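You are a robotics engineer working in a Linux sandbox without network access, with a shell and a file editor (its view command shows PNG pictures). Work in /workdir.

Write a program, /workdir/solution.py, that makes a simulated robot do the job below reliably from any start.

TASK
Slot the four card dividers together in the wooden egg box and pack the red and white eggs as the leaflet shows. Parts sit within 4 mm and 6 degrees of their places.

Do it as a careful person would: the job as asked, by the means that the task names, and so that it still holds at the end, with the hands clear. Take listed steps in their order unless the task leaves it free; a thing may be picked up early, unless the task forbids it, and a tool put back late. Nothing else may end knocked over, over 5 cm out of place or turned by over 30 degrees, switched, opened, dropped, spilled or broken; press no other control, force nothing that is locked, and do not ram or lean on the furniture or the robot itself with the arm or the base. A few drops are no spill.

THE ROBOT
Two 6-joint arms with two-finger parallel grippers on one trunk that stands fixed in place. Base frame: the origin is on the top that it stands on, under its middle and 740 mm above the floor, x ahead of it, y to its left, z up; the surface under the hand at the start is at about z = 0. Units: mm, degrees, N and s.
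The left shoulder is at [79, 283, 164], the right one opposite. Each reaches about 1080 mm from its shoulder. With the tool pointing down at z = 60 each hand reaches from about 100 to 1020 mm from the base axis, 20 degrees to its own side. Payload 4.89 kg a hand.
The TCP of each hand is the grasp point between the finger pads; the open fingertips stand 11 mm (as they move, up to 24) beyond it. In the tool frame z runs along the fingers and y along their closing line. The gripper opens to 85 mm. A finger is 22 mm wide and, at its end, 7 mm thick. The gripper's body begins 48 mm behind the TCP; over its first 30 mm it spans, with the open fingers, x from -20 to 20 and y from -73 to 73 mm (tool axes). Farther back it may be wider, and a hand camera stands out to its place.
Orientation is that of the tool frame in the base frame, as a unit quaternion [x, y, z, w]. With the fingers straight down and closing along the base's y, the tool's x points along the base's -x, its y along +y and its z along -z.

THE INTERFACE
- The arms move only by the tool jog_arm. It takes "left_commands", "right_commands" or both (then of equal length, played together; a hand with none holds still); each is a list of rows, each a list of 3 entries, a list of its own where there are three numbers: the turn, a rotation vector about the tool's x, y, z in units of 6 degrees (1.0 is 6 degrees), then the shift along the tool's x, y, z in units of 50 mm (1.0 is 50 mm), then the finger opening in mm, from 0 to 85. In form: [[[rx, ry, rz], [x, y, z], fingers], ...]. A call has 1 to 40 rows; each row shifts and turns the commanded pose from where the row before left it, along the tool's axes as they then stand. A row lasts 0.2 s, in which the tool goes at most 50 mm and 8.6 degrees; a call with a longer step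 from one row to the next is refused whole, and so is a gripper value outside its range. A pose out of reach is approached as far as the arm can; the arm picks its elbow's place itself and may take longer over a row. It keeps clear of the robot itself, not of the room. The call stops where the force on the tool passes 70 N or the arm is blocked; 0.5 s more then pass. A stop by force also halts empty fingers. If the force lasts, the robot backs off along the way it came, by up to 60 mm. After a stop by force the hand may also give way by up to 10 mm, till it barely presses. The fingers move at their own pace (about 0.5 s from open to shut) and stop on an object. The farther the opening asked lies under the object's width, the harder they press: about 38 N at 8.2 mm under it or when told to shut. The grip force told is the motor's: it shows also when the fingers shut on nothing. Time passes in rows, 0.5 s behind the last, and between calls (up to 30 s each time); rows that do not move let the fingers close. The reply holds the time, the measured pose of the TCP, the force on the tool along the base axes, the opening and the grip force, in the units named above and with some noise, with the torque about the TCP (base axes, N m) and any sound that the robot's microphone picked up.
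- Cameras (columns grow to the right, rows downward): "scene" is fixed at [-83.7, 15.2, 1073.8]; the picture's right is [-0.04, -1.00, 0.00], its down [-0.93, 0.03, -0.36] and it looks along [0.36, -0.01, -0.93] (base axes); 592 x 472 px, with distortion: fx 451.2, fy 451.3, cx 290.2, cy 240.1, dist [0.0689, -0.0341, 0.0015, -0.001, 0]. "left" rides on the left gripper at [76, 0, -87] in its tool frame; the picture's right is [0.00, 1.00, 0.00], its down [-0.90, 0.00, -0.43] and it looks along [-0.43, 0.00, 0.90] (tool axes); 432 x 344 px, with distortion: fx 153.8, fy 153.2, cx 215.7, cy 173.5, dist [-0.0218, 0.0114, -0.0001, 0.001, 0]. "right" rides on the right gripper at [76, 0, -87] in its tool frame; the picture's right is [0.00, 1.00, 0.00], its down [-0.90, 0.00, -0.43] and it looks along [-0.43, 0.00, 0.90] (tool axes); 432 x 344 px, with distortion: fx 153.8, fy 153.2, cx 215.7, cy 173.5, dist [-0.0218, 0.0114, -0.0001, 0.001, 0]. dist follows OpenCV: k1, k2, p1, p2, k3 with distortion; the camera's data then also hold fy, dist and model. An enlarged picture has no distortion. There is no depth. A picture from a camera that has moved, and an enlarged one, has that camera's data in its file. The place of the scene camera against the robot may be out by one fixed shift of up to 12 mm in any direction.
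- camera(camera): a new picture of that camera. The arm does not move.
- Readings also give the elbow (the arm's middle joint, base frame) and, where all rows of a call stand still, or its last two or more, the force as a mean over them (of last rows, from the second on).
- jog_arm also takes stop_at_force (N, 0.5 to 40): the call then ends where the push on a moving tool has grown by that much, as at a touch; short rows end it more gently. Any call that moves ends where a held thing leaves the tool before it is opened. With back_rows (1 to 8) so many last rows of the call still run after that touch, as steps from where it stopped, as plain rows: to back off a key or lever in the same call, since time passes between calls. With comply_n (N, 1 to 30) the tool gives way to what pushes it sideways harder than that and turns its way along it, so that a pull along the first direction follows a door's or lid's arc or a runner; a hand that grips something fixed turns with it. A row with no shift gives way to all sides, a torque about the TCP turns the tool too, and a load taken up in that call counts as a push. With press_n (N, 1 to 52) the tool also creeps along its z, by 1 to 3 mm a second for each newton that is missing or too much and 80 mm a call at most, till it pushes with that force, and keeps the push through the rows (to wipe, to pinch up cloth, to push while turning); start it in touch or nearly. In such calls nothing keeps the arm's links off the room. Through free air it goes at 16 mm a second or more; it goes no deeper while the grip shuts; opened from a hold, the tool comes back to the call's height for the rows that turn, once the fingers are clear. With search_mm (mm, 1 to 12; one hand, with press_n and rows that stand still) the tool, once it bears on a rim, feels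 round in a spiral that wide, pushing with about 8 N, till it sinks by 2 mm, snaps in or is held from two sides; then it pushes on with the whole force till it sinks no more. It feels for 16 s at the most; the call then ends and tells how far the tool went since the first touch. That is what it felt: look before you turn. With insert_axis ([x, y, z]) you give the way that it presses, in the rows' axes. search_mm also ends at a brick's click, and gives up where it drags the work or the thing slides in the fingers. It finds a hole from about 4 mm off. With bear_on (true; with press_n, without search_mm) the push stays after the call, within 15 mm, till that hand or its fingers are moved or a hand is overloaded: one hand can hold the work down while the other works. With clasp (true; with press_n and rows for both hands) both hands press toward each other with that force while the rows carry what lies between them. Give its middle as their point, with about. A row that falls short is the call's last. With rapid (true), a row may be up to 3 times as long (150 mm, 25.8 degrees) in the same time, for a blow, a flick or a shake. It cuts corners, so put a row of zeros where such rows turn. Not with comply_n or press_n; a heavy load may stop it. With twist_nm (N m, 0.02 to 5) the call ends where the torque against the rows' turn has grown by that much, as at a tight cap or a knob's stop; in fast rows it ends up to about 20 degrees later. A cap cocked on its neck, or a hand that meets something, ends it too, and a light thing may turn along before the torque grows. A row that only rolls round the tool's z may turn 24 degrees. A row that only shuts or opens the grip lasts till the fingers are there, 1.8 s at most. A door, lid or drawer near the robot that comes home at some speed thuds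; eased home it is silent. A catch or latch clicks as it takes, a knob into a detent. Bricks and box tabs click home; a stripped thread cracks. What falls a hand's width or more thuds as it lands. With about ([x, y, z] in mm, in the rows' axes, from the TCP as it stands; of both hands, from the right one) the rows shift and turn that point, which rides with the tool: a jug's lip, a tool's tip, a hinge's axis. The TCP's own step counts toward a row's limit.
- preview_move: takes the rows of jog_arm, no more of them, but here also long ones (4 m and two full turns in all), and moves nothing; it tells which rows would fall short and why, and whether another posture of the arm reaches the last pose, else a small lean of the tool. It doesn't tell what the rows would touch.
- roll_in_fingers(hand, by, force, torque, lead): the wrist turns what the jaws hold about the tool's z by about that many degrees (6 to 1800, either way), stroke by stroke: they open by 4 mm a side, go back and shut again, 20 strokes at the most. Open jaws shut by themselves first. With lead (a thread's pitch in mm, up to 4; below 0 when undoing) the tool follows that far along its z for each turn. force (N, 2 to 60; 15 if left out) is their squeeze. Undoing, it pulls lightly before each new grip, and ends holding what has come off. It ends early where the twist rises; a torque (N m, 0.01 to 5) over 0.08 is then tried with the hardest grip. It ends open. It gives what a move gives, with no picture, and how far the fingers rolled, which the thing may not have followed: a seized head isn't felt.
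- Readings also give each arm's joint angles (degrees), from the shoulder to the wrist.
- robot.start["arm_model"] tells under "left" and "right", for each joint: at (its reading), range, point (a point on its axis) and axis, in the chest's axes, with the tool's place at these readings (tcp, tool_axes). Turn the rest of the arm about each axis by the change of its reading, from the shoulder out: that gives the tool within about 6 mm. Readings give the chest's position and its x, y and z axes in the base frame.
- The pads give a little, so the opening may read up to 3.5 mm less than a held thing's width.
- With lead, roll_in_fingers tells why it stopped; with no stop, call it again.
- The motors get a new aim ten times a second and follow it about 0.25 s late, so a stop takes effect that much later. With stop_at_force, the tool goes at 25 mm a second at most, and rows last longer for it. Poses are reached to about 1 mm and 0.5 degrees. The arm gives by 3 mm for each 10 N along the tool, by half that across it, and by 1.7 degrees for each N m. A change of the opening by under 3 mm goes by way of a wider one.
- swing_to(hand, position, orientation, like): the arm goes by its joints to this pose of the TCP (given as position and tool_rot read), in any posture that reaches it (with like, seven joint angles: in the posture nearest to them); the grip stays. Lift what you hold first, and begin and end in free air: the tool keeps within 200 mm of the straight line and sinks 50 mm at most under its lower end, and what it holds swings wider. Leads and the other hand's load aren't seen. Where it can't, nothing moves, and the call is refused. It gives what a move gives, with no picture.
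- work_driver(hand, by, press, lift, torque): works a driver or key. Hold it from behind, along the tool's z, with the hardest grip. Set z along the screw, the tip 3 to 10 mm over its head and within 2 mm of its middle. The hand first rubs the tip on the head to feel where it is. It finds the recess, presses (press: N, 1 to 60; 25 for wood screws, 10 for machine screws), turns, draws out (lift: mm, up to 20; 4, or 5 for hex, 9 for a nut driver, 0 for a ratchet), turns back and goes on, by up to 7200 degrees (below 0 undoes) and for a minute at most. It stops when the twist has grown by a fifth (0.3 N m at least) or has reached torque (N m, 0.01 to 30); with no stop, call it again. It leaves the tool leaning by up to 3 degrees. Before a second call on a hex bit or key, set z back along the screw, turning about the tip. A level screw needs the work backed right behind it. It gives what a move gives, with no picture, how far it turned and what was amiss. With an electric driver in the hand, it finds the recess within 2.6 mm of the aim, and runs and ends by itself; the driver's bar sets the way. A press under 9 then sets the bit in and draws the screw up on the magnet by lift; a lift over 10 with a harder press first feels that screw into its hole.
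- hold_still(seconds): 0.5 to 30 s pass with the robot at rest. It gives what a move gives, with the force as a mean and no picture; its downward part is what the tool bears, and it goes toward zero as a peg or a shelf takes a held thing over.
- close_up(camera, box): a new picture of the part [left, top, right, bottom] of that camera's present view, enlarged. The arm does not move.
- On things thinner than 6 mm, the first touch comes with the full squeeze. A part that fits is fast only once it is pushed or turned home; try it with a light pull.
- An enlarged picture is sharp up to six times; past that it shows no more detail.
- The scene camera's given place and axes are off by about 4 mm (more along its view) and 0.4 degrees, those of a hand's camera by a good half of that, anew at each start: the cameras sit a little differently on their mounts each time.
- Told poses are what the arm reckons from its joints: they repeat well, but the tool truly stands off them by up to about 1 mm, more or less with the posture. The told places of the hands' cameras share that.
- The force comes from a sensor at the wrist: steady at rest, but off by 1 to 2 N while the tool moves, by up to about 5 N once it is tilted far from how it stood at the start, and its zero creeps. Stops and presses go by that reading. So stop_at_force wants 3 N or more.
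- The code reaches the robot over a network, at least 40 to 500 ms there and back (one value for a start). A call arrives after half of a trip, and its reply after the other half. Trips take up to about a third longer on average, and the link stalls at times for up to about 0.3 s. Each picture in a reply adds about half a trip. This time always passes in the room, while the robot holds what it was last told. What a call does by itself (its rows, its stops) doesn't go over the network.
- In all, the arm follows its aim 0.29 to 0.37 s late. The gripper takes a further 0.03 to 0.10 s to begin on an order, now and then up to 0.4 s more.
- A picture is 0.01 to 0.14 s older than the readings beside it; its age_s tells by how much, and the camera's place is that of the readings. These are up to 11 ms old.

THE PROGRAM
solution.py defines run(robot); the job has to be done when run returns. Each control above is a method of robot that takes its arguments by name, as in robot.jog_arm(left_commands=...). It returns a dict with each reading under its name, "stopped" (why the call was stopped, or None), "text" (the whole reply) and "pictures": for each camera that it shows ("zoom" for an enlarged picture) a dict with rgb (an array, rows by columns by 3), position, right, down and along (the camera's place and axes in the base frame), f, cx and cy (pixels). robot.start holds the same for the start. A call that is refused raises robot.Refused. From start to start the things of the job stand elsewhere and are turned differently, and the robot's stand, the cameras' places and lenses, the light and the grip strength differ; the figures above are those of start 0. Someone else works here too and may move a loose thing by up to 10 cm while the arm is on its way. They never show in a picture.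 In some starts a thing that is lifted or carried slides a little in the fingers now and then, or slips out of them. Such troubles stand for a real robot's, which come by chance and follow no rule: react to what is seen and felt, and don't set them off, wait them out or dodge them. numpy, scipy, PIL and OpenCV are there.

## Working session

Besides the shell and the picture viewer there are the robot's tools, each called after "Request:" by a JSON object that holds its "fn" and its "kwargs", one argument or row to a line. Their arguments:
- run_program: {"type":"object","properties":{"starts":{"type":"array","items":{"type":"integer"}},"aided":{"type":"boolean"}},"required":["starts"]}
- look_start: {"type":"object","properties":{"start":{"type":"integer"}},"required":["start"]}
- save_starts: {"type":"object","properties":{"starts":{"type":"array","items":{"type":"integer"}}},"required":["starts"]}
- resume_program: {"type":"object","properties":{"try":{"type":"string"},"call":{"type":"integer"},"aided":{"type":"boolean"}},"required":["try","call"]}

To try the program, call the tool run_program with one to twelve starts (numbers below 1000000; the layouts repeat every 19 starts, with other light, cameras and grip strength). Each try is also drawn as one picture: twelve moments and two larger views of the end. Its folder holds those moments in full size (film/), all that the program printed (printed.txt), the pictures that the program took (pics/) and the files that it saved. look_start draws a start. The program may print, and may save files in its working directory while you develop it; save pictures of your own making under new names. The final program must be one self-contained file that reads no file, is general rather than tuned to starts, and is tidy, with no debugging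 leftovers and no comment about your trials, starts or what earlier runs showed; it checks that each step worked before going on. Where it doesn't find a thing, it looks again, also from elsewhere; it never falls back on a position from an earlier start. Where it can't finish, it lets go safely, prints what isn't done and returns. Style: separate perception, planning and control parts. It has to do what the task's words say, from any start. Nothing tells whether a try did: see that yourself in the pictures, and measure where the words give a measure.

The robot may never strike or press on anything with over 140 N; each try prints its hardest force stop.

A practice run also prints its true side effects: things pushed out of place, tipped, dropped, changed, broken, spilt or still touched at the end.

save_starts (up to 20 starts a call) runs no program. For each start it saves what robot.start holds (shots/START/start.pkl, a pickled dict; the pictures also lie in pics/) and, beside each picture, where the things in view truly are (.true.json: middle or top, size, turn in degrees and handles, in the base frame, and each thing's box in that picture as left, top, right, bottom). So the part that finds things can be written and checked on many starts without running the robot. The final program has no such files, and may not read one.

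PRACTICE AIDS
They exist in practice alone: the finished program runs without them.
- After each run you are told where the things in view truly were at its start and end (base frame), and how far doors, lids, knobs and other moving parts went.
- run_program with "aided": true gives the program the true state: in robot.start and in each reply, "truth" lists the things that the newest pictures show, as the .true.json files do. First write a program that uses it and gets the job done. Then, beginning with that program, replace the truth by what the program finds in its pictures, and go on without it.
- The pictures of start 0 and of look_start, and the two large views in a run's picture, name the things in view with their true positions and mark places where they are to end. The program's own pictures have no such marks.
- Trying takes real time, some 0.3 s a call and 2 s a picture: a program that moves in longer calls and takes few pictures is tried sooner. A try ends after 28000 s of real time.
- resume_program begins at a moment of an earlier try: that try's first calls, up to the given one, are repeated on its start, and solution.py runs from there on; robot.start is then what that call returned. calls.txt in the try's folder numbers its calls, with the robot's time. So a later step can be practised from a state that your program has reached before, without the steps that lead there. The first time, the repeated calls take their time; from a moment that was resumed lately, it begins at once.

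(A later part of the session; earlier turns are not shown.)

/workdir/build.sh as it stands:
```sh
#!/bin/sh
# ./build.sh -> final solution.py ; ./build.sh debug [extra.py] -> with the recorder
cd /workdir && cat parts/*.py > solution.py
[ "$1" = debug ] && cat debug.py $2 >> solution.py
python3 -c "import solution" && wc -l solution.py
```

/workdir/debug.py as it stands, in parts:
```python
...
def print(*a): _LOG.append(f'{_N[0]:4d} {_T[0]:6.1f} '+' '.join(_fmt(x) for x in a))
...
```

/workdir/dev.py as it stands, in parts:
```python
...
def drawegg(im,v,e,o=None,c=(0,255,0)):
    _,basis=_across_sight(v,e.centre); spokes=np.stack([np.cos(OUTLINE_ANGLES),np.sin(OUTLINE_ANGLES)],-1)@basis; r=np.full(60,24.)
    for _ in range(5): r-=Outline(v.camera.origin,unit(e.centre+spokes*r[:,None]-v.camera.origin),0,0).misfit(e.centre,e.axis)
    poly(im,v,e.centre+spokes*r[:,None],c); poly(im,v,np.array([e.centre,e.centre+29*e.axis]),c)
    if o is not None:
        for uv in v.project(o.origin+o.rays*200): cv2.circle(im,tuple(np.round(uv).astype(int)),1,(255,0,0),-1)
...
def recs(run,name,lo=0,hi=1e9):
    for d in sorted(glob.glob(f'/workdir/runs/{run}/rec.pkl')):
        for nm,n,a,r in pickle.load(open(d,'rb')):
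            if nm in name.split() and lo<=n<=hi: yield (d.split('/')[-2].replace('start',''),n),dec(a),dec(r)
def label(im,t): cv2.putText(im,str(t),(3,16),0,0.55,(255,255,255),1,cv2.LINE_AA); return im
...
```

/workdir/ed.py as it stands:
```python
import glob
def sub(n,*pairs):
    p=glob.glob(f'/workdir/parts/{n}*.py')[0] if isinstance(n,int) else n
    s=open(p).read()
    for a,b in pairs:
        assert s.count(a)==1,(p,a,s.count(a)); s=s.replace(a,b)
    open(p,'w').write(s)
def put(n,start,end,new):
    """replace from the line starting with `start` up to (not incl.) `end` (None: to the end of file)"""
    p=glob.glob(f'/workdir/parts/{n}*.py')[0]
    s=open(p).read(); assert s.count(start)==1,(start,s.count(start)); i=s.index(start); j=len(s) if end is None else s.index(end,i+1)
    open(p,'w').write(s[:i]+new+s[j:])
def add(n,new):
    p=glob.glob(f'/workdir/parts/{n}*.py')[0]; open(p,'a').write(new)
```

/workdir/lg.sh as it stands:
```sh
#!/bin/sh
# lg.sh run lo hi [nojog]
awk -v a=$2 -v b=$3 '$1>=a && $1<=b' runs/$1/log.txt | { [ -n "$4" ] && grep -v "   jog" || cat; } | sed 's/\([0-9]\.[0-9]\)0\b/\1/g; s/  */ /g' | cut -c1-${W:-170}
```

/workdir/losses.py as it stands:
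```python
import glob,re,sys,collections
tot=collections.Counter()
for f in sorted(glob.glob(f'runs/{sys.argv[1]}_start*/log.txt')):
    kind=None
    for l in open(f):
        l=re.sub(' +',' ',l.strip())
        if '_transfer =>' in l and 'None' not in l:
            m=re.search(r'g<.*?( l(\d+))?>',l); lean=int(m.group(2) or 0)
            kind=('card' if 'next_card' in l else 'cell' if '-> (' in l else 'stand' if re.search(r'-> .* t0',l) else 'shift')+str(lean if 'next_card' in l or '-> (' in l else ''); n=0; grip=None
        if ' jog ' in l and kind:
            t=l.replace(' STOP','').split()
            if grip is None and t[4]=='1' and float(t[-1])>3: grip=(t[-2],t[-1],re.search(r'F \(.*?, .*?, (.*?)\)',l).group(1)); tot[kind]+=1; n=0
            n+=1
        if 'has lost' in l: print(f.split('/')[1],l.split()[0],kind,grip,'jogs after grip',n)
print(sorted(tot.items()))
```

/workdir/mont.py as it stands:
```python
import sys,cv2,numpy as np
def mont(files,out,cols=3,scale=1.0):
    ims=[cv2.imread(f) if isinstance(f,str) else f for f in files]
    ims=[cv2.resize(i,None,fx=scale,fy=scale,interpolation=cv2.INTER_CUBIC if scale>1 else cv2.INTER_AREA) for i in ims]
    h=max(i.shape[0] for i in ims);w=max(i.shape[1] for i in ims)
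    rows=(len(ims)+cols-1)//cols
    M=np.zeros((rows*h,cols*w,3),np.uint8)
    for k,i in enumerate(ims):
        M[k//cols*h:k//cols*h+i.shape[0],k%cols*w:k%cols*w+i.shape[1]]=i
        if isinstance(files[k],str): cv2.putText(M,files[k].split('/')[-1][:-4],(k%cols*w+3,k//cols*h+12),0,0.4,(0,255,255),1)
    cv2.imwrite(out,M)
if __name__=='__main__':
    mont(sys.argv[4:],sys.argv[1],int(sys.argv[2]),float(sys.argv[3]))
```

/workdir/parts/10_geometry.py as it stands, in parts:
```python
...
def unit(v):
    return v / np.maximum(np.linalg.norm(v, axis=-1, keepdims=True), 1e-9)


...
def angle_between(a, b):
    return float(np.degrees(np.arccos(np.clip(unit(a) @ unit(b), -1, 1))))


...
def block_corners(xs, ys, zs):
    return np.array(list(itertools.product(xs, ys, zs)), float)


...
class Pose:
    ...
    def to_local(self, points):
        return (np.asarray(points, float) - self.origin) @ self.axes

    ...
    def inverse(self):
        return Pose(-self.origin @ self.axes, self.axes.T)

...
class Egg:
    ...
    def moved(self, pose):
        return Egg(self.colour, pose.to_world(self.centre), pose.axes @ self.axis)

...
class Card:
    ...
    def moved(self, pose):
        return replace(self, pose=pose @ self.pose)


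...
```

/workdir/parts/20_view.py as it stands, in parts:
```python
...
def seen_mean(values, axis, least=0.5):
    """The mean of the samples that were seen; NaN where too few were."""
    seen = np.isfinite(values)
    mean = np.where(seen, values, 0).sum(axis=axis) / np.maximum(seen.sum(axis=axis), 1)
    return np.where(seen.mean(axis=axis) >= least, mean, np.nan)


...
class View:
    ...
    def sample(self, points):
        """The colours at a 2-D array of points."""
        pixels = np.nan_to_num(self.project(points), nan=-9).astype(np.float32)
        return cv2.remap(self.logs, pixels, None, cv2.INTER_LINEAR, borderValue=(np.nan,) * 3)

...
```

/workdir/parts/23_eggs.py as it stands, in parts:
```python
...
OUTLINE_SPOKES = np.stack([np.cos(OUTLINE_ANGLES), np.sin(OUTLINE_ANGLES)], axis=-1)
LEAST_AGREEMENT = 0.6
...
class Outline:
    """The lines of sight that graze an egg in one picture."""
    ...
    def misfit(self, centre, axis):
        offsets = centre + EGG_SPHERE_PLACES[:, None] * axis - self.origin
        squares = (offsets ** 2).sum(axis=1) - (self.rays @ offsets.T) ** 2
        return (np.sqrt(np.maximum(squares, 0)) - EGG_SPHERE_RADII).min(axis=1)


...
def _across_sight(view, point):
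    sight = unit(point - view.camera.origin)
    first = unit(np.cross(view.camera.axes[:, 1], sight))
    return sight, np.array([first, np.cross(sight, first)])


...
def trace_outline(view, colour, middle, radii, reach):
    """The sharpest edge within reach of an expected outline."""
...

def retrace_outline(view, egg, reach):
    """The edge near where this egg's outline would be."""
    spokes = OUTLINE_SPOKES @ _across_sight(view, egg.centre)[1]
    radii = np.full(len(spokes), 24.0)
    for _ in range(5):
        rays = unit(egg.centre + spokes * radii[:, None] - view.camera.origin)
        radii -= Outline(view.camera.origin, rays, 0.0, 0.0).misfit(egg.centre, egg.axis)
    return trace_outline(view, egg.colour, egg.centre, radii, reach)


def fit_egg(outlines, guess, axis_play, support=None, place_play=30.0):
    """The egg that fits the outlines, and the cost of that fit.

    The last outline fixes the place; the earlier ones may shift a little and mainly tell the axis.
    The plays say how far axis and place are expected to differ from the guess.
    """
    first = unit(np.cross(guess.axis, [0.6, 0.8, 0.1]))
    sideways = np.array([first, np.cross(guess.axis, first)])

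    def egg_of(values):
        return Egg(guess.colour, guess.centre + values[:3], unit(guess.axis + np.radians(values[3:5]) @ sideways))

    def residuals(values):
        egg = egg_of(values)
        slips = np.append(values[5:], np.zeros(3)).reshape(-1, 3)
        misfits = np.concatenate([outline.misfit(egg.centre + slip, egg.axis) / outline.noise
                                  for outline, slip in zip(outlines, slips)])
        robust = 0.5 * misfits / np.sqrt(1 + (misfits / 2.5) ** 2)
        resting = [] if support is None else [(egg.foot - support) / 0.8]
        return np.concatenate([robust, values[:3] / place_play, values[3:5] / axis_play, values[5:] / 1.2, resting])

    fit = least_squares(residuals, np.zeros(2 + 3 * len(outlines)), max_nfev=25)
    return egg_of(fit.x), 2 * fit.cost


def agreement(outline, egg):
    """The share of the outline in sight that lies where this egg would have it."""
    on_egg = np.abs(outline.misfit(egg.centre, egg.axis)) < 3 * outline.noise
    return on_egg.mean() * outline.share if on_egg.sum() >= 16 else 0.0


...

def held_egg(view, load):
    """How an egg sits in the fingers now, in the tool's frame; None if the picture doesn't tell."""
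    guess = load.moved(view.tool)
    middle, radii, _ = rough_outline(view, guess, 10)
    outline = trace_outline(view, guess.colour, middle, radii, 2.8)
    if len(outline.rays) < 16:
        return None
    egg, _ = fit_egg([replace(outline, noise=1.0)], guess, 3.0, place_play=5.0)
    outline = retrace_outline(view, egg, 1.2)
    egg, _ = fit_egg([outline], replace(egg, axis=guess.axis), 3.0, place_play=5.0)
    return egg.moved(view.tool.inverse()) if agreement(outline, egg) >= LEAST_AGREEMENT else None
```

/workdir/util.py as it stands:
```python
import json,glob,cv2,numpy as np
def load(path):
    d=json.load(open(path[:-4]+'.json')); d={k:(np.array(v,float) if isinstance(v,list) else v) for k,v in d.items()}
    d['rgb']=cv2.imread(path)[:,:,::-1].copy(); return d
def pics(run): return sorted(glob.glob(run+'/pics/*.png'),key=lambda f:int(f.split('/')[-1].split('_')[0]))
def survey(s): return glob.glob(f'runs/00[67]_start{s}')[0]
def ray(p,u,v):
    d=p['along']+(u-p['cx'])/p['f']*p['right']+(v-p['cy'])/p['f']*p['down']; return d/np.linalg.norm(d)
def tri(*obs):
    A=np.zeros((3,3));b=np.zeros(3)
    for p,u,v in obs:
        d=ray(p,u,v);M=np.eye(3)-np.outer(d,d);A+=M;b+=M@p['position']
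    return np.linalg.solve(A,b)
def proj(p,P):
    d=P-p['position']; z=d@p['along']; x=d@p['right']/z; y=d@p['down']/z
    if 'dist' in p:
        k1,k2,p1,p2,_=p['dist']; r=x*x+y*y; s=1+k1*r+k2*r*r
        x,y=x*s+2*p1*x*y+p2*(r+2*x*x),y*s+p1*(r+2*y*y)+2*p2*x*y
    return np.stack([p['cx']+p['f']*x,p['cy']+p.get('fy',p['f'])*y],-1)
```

```bash
cd /workdir && cat > t1.py <<'E'
from dev import *
D=[];ims=[];keep=[]
for k,a,r in recs('02[12]*','held_egg'):
    v,load=a
    keep.append((k,v.pic,v.tool.origin,v.tool.axes,v.camera.origin,v.camera.axes,np.isnan(v.logs[...,0]),load.colour,load.centre,load.axis))
    if r is None: print(k,'None'); continue
    d=r.centre-load.centre; los=unit(load.centre-v.tool.to_local(v.camera.origin))
    D.append((k,load.colour,d,d@los,d@np.cross([0,1,0],los)))
    if k[0].startswith('022') and (abs(d@los)>6 or len(ims)<1) and len(ims)<6 and (not ims or k[0]!=lastk):
        lastk=k[0]
        im=v.raw.copy(); e=r.moved(v.tool); drawegg(im,v,load.moved(v.tool),None,(0,255,255)); drawegg(im,v,e,retrace_outline(v,e,1.2)); im[np.isnan(v.logs[...,0])]//=2; ims.append(label(im,f'{k} {d}'))
pickle.dump(keep,open('tmp/held.pkl','wb'))
for run in sorted({d[0][0] for d in D}):
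    print(run,' '.join(f'{d[1][0]}{d[3]:.0f}/{d[4]:.0f}' for d in D if d[0][0]==run))
cv2.imwrite('tmp/o.png',np.vstack([np.hstack(ims[:3]),np.hstack(ims[3:6])]))
E
python3 t1.py
```

```text
('021_48', 269) None
('021_48', 411) None
('021_48', 484) None
('021_48', 535) None
('021_68', 253) None
('021_69', 356) None
('021_69', 428) None
('021_70', 305) None
('021_71', 211) None
('021_71', 309) None
('021_71', 339) None
('021_71', 389) None
('021_71', 433) None
('021_71', 450) None
('021_73', 283) None
('021_74', 461) None
('021_75', 269) None
('021_75', 383) None
('021_75', 467) None
('021_76', 286) None
('021_77', 522) None
('021_77', 604) None
('022_73', 318) None
('022_74', 455) None
('022_77', 349) None
('022_77', 433) None
('022_78', 293) None
('022_78', 343) None
('022_81', 171) None
('022_81', 257) None
('022_81', 291) None
('022_81', 308) None
('022_81', 373) None
('022_82', 362) None
('022_82', 379) None
('022_82', 412) None
('022_84', 309) None
('022_84', 342) None
('022_85', 304) None
('022_85', 389) None
021_40 r0/-0 r0/-1 r0/-0 r-0/-1 r-0/-1 w5/1 w-1/-0 w0/-1 w-1/-1 w0/-1 w6/1
021_48 r0/-1 r-1/-1 r0/-1 r2/0 r-1/-0 r-0/-0 w-2/-1 w9/2 w-1/-0 w1/-0 w-1/-1 w10/2 w10/2
021_68 r0/-0 r0/-0 r4/0 r0/-1 r-0/-0 r2/1 r5/1 w7/1 w8/1 w7/1 w5/1 w3/1
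021_69 r-0/-0 r0/-0 r0/-0 r-0/-0 r-0/-0 r5/1 r-0/-0 r0/-0 r-0/-0 w5/0 w4/1
021_70 r1/-1 r0/-1 r1/-0 r2/0 r-0/-1 r0/-0 w6/1 w1/-0 w6/1 w2/-0
021_71 r1/-0 r7/1 r0/-0 r1/-0 w3/0 w2/-1 w11/2 w-1/-1
021_72 r0/-1 r0/-1 r0/-1 r0/-1 r0/-0 r1/-1 r0/-1 w-1/-1 w-1/-1 w5/1 w6/1
021_73 r1/-0 r0/-0 r5/1 r1/-2 r7/2 w-0/-1 w3/1 w-0/-1
021_74 r1/-0 r2/1 r0/-0 r-1/-1 r-0/-1 r-1/0 r1/0 r1/-1 w4/1 w5/1 w5/2
021_75 r0/-1 r4/0 r1/-0 r1/-0 r1/-0 r1/-1 r6/1 w7/1 w11/2 w6/1 w8/1 w8/1 w-0/-1
021_76 r0/-1 r0/-1 r-0/-0 r0/-0 r0/-0 w3/0 w3/1 w-1/-0 w6/1
021_77 r0/-1 r-1/-1 r-0/-1 r-0/-0 r-0/-1 r5/1 w5/2 w5/1 w9/2 w10/3 w7/0 w11/2 w12/3 w12/2 w11/2 w2/-0
022_73 r1/-0 r0/-0 r-1/-0 r7/1 r6/1 w3/1 w4/1 w4/0 w8/1
022_74 r0/-0 r0/-1 r0/-1 r-1/0 r0/-1 r-0/-0 r-0/-0 r0/-1 w6/1 w7/1 w6/1 w-1/-0 w-0/-1 w0/-0 w8/2
022_77 r-0/-0 r-0/-1 r-0/-0 r0/-1 r-1/-1 r0/-1 r0/-1 w6/2 w8/1 w3/0 w6/-0 w12/2 w5/1
022_78 r10/2 r0/-1 r9/2 r1/-1 r0/-1 r0/-0 w6/1 w-1/-1 w-0/-1 w-0/-1
022_79 r6/1 r0/-0 r-0/-1 r5/2 r-1/-0 r-1/-1 w-1/-0 w2/-0 w-0/-1 w5/0 w8/2 w-1/-1
022_80 r0/-0 r6/2 r0/-1 r7/1 r1/-0 w6/1 w-0/-1 w11/2 w5/1 w9/3
022_81 r3/-0 r1/-0 r2/0 r1/-0 r3/0 w1/-1 w0/-1 w0/-0 w10/2
022_82 r0/-1 r7/2 r1/-1 r0/-1 r-0/-0 r-0/0 r8/2 r1/-1 r-0/-0 r0/0 r0/-1 w4/0 w-0/-1
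022_83 r0/-1 r8/1 r0/-0 r5/1 r2/-1 r-0/-1 r0/-0 r0/-1 r-0/-0 w-1/-1 w-1/-1 w-0/-1 w-1/-0
022_84 r1/-0 r0/-1 r0/-1 r0/-1 r-0/-0 w10/2 w4/1 w7/2 w0/-1 w6/1 w1/-0 w0/-1 w-0/-1 w7/1 w7/1
022_85 r-0/-1 r-0/-1 r-0/-0 r1/-0 r-1/1 r1/-1 r-0/-1 w6/1 w16/3 w9/2 w1/0
022_86 r-0/-1 r4/3 r-1/0 r2/0 r4/-1 r-0/-1 w-1/-1 w10/2 w-0/-1 w9/1 w-1/-1 w13/2 w8/2
```

View /workdir/tmp/o.png

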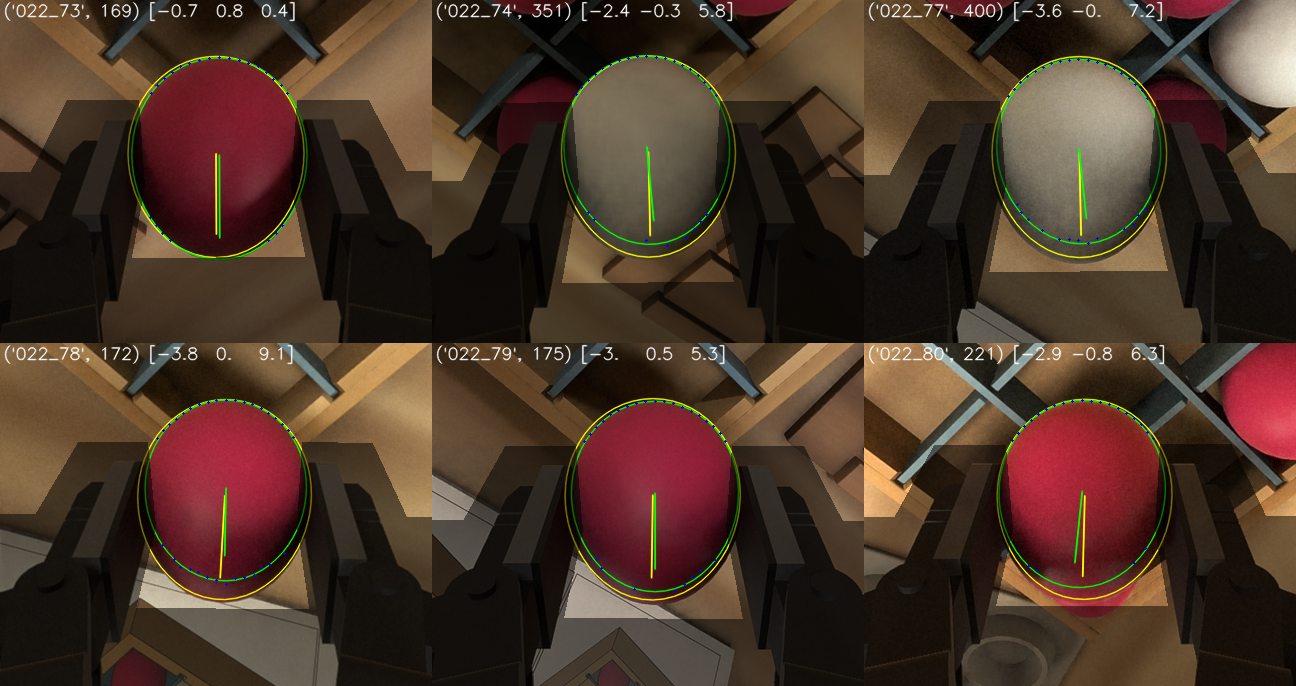

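```bash
cd /workdir && cat > t1.py <<'E'
from ed import *
put(23,'def retrace_outline','def fit_egg','''def expected_outline(view, egg):
    """Spokes across the line of sight, and how far this egg reaches along each."""
    spokes = OUTLINE_SPOKES @ _across_sight(view, egg.centre)[1]
    radii = np.full(len(spokes), 24.0)
    for _ in range(5):
        rays = unit(egg.centre + spokes * radii[:, None] - view.camera.origin)
        radii -= Outline(view.camera.origin, rays, 0.0, 0.0).misfit(egg.centre, egg.axis)
    return spokes, radii


def retrace_outline(view, egg, reach):
    """The edge near where this egg's outline would be."""
    return trace_outline(view, egg.colour, egg.centre, expected_outline(view, egg)[1], reach)


''')
put(23,'def held_egg',None,'''def held_egg(view, load):
    """How an egg sits in the fingers now, in the tool's frame; None if the picture doesn't tell."""
    guess = load.moved(view.tool)
    spokes, radii = expected_outline(view, guess)
    slides = block_corners(np.arange(-9, 10), [-1, 0, 1], np.arange(-6, 15)) @ view.tool.axes.T
    rings = view.sample(guess.centre + slides[:, None, None] + spokes * (radii + [[-2.7], [-0.9], [0.9]])[..., None])
    shading, edge = np.linalg.norm(np.diff(rings, axis=1), axis=-1).swapaxes(0, 1)
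    scores = np.nan_to_num(seen_mean(np.tanh((edge - shading) / 0.4), 1, 0.2)) - 0.008 * np.linalg.norm(slides, axis=1)
    egg = guess = replace(guess, centre=guess.centre + slides[scores.argmax()])
    for reach in (1.8, 1.2):
        outline = retrace_outline(view, egg, reach)
        egg, _ = fit_egg([outline], guess, 3.0, place_play=2.0)
    return egg.moved(view.tool.inverse()) if agreement(outline, egg) >= LEAST_AGREEMENT else None


''')
E
python3 t1.py; grep -n "def block_corners" -A3 parts/10_geometry.py; cat > t4.py <<'E'
from dev import *
D=[];ims=[];t=time.process_time();nn=0
for k,a,r0 in recs(sys.argv[1],'held_egg'):
    v,load=a
    r=held_egg(v,load)
    if r is None: nn+=1; d=np.zeros(3); sc=3.5
    else:
        d=r.centre-load.centre; sc=np.linalg.norm(d); D.append(np.append(d,angle_between(r.axis,load.axis)))
    if sc>2.5:
        im=v.raw.copy(); drawegg(im,v,load.moved(v.tool),None,(0,255,255))
        if r is not None: e=r.moved(v.tool); drawegg(im,v,e,retrace_outline(v,e,1.2))
        im[np.isnan(v.logs[...,0])]//=2; ims.append((sc,k,d,label(im[20:310,76:356].copy(),f'{k[0]} {k[1]} {d}')))
D=np.array(D); print(len(D),'none',nn,'mean',D.mean(0),'sd',D.std(0),np.percentile(np.abs(D),[50,90,99,100],axis=0),time.process_time()-t)
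ims.sort(key=lambda x:-x[0]); print(len(ims),[(x[1],x[2]) for x in ims[12:24]])
ims=[x[3] for x in ims[:12]]; ims+=[ims[0]*0]*(-len(ims)%4)
cv2.imwrite('tmp/o.png',np.vstack([np.hstack(ims[i:i+4]) for i in range(0,len(ims),4)]))
E
python3 t4.py '02[12]*'
```

```text
98:def block_corners(xs, ys, zs):
99-    return np.array(list(itertools.product(xs, ys, zs)), float)
100-
101-Traceback (most recent call last):
  File "/workdir/t4.py", line 5, in <module>
    r=held_egg(v,load)
  File "/workdir/parts/23_eggs.py", line 204, in held_egg
    rings = view.sample(guess.centre + slides[:, None, None] + spokes * (radii + [[-2.7], [-0.9], [0.9]])[..., None])
  File "/workdir/parts/20_view.py", line 89, in sample
    return cv2.remap(self.logs, pixels, None, cv2.INTER_LINEAR, borderValue=(np.nan,) * 3)
           ~~~~~~~~~^^^^^^^^^^^^^^^^^^^^^^^^^^^^^^^^^^^^^^^^^^^^^^^^^^^^^^^^^^^^^^^^^^^^^^
cv2.error: OpenCV(4.12.0) /io/opencv/modules/imgproc/src/imgwarp.cpp:1821: error: (-215:Assertion failed) ((map1.type() == CV_32FC2 || map1.type() == CV_16SC2) && map2.empty()) || (map1.type() == CV_32FC1 && map2.type() == CV_32FC1) in function 'remap'
```

View /workdir/tmp/o.png

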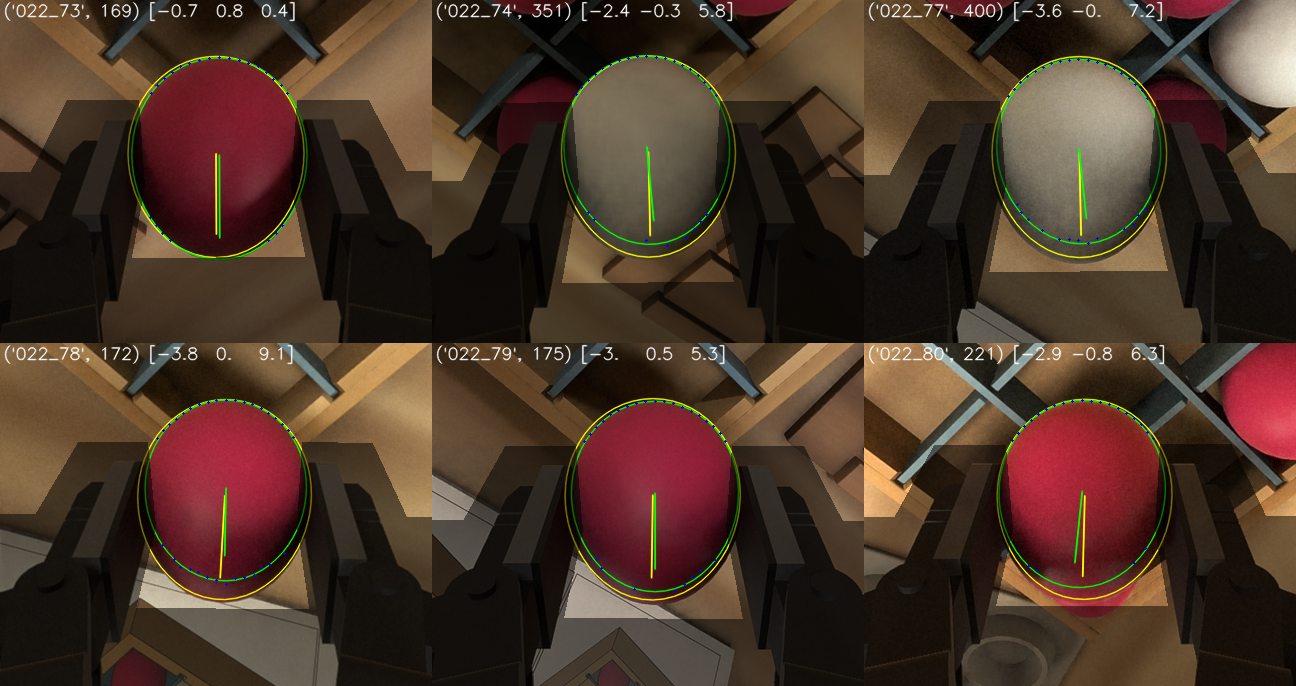

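```bash
cd /workdir && cat > t1.py <<'E'
from ed import *
sub(23,('''    rings = view.sample(guess.centre + slides[:, None, None] + spokes * (radii + [[-2.7], [-0.9], [0.9]])[..., None])
    shading, edge = np.linalg.norm(np.diff(rings, axis=1), axis=-1).swapaxes(0, 1)
''','''    rings = [view.sample(guess.centre + slides[:, None] + spokes * (radii[:, None] + out)) for out in (-2.7, -0.9, 0.9)]
    shading, edge = np.linalg.norm(np.diff(rings, axis=0), axis=-1)
'''))
E
python3 t1.py; python3 t4.py '02[12]*'
```

```text
308 none 8 mean [-0.5  0.1 -0.3  1.5] sd [0.5 0.4 0.8 0.7] [[0.5 0.3 0.5 1.5]
 [1.  0.8 1.2 2.5]
 [2.  1.3 3.3 3.3]
 [3.3 1.6 4.9 4.7]] 13.135828146
15 [(('022_81', 373), array([-1.1,  0.2,  3.3])), (('021_71', 355), array([-2. , -0.8,  1.7])), (('022_81', 274), array([-1.5, -0.2,  2.2]))]
```

View /workdir/tmp/o.png

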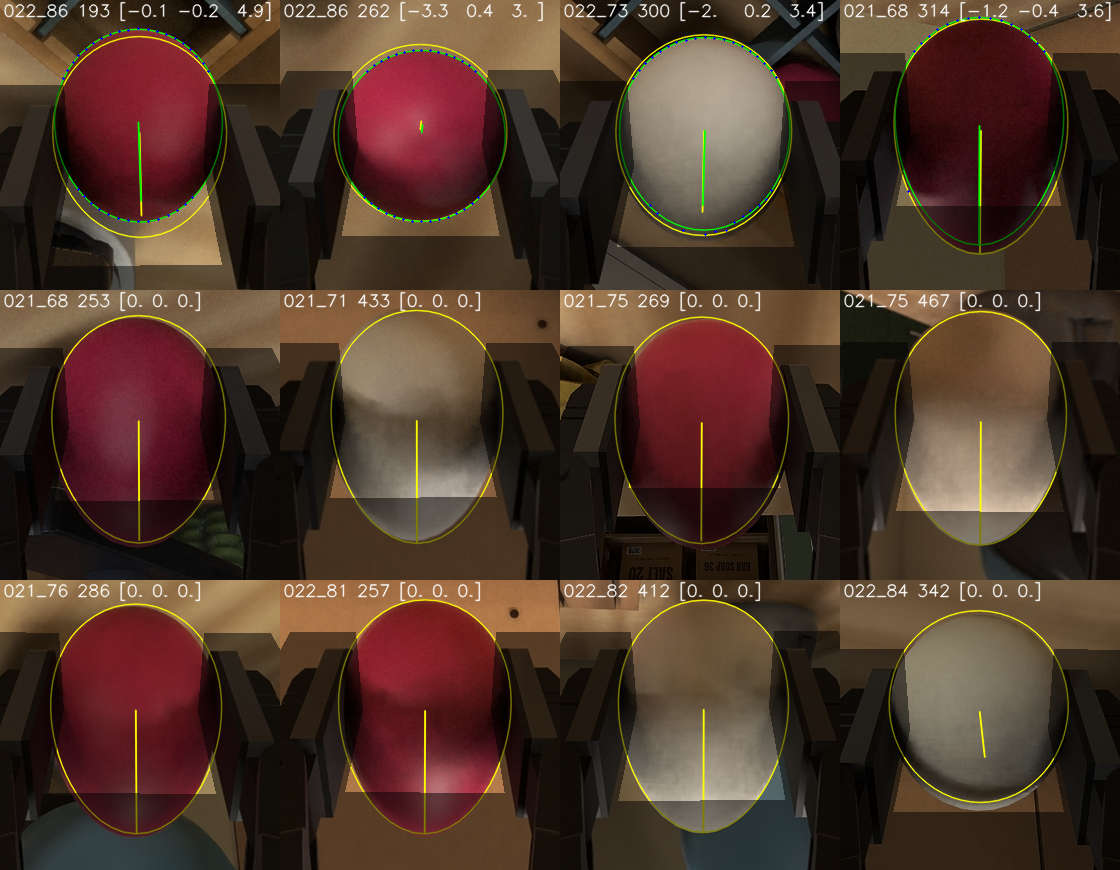

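```bash
cd /workdir && python3 t4.py '01[4-9]*'
```

```text
440 none 8 mean [-0.5  0.2  0.9  1.6] sd [0.6 0.5 0.8 1. ] [[0.5 0.4 0.8 1.5]
 [1.2 0.9 1.5 2.8]
 [2.3 1.5 3.  3.9]
 [3.5 2.  9.8 7.3]] 20.538315843
20 [(('019_63', 442), array([0., 0., 0.])), (('019_63', 339), array([-0.9, -0.3,  2.8])), (('014_25', 204), array([-2.7, -0.3,  0.9])), (('014_25', 337), array([-2.3,  0. ,  1.7])), (('019_52', 351), array([-1.7, -0.3,  2.2])), (('018_50', 378), array([-0.2,  0.6,  2.6])), (('014_20', 463), array([-1. ,  0.3,  2.4])), (('018_51', 183), array([-1.5,  0. ,  2.2]))]
```

View /workdir/tmp/o.png

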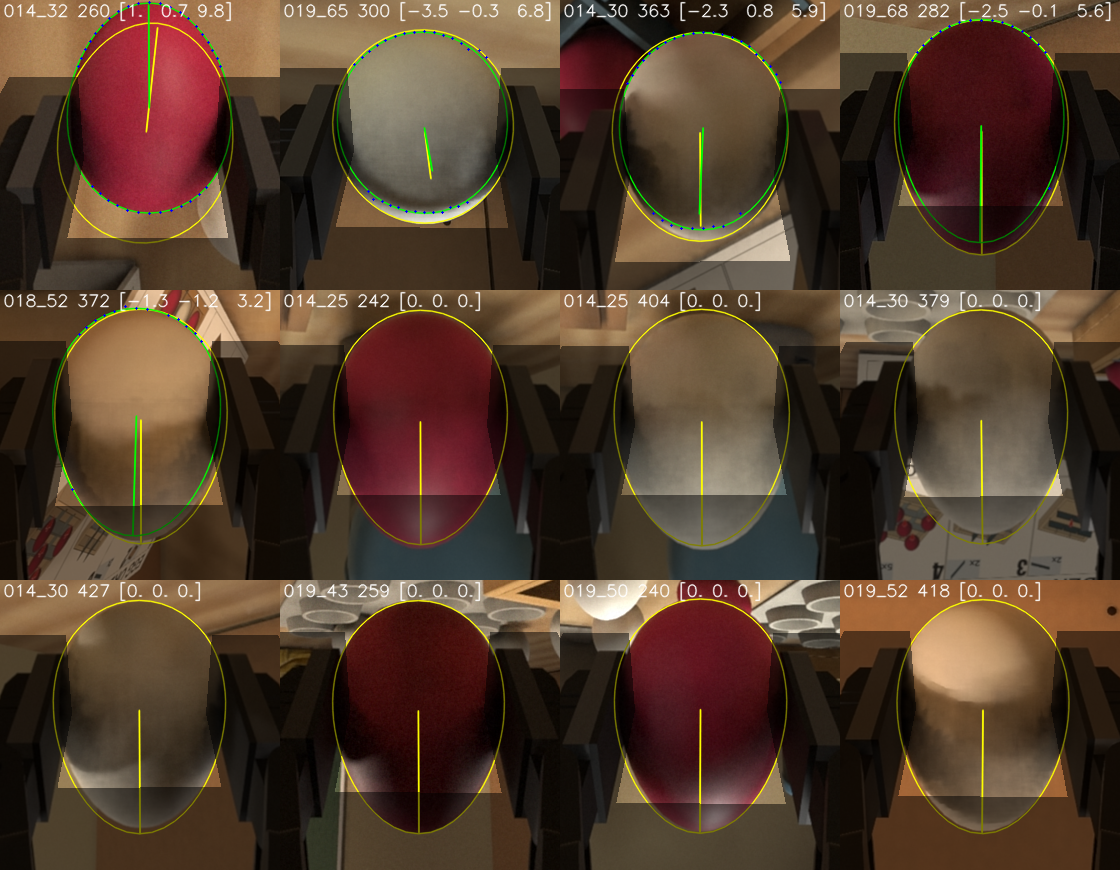

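```bash
cd /workdir && cat > t1.py <<'E'
from ed import *
sub(23,('''    scores = np.nan_to_num(seen_mean(np.tanh((edge - shading) / 0.4), 1, 0.2)) - 0.008 * np.linalg.norm(slides, axis=1)
    egg = guess = replace(guess, centre=guess.centre + slides[scores.argmax()])
''','''    sharpness = np.nan_to_num(seen_mean(np.tanh((edge - shading) / 0.4), 1, 0.2))
    unlikely = np.linalg.norm(slides * [0.045, 0.045, 0.008], axis=1)       # it slides most readily with its weight
    egg = guess = replace(guess, centre=guess.centre + slides[(sharpness - unlikely).argmax()])
'''))
E
python3 t1.py; sed -i 's/ims\[12:24\]/ims[:16] if x[2].any()/' t4.py; python3 t4.py '01[4-9]*';  python3 t4.py '02[12]*'; W=150 ./lg.sh 022_start77 236 262 n | head -30; python3 losses.py 022
```

```text
439 none 9 mean [-0.5  0.2  0.8  1.4] sd [0.5 0.5 0.7 0.9] [[0.5 0.4 0.8 1.3]
 [1.1 0.9 1.4 2.6]
 [2.  1.5 2.3 3.6]
 [2.5 2.  9.8 7.3]] 19.132684554
17 [(('014_32', 260), array([1. , 0.7, 9.8])), (('019_65', 300), array([-2.1,  0.4,  5. ])), (('014_35', 269), array([-0.6, -0.2, -3.6])), (('018_50', 378), array([-0.3,  0.6,  2.9])), (('014_25', 337), array([-2.3,  0. ,  1.7])), (('014_20', 463), array([-1. ,  0.3,  2.4])), (('019_52', 351), array([-1.6, -0.2,  2. ]))]
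308 none 8 mean [-0.4  0.1 -0.4  1.3] sd [0.5 0.4 0.7 0.8] [[0.4 0.3 0.6 1.2]
 [0.9 0.8 1.3 2.2]
 [1.7 1.3 1.9 4. ]
 [3.3 1.6 4.9 5.4]] 12.473241892999999
12 [(('022_86', 193), array([-0.1, -0.2,  4.9])), (('022_86', 262), array([-3.3,  0.4,  3. ])), (('021_71', 355), array([-2. , -0.8,  1.7])), (('021_68', 411), array([ 0.3,  0.2, -2.5]))]
 237 344.2 fit_box => <[252.8 38.9 0.5] y-89.7>
 238 344.2 held_egg R[-0.2 -0.5 20.2] t180 b124 => R[-1. -0.1 19.6] t178 b166
 243 354.9 measure_egg R[305.2 91.7 44. ] t2 b51 14.53 => R[304.4 91.2 44.6] t0
 243 354.9 # take_egg
 243 354.9 next_egg_transfer => right R[ 106. -144.3 29. ] t0 g<[ 106. -144.3 49.1] y-160.9> o62 -> (1, 1) c11
 246 359.2 measure_egg R[ 106. -144.3 29. ] t0 0.0 => None
 246 359.2 measure_egg R[ 106. -144.3 29. ] t0 0.0 => None
 249 362.1 measure_egg R[ 106. -144.3 29. ] t0 0.0 => None
 249 362.1 measure_egg R[ 106. -144.3 29. ] t0 0.0 => None
 249 362.1 Looking again: an egg isn't where it was.
 249 362.1 # survey
 252 366.1 search_box => <[250.3 36.4 0. ] y1.0>
 253 366.1 measure_egg R[ 91. -72. 26.] t0 0.0 => R[ 92.3 -69.3 23.9] t58 b88
 254 366.1 measure_egg W[145. -51. 26.] t0 0.0 => None
 255 366.1 measure_egg W[280. -21. 26.] t0 14.53 => None
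 256 366.1 measure_egg W[ 232. -294. 26.] t0 4.0 => None
 257 366.1 measure_egg W[103. -15. 26.] t0 0.0 => None
 257 366.1 # take_egg
 257 366.1 next_egg_transfer => right R[ 451.3 -244.7 28.8] t0 g<[ 451.3 -244.7 48.9] y112.6> o62 -> (0, 0) c22
 260 373.4 measure_egg R[ 451.3 -244.7 28.8] t0 0.0 => R[ 449.2 -244.5 30. ] t0
022_start74 144 card0 ('2.80', '22.60', '0.10') jogs after grip 4
022_start74 285 stand ('42.30', '27.10', '3.70') jogs after grip 5
022_start74 386 stand ('41.30', '23.80', '0.80') jogs after grip 6
022_start80 262 cell0 ('42.50', '31.80', '1.50') jogs after grip 5
022_start84 255 cell0 ('41.50', '34.10', '0.80') jogs after grip 5
022_start86 209 cell8 ('41.90', '17.20', '-0.80') jogs after grip 5
[('card0', 35), ('card10', 9), ('card20', 5), ('cell0', 111), ('cell33', 1), ('cell57', 1), ('cell8', 14), ('shift', 13), ('stand', 25)]
```

```bash
cd /workdir && awk 'length>120 {print FILENAME": "FNR}' parts/*.py; ./build.sh debug
```

```text
2671 solution.py
```

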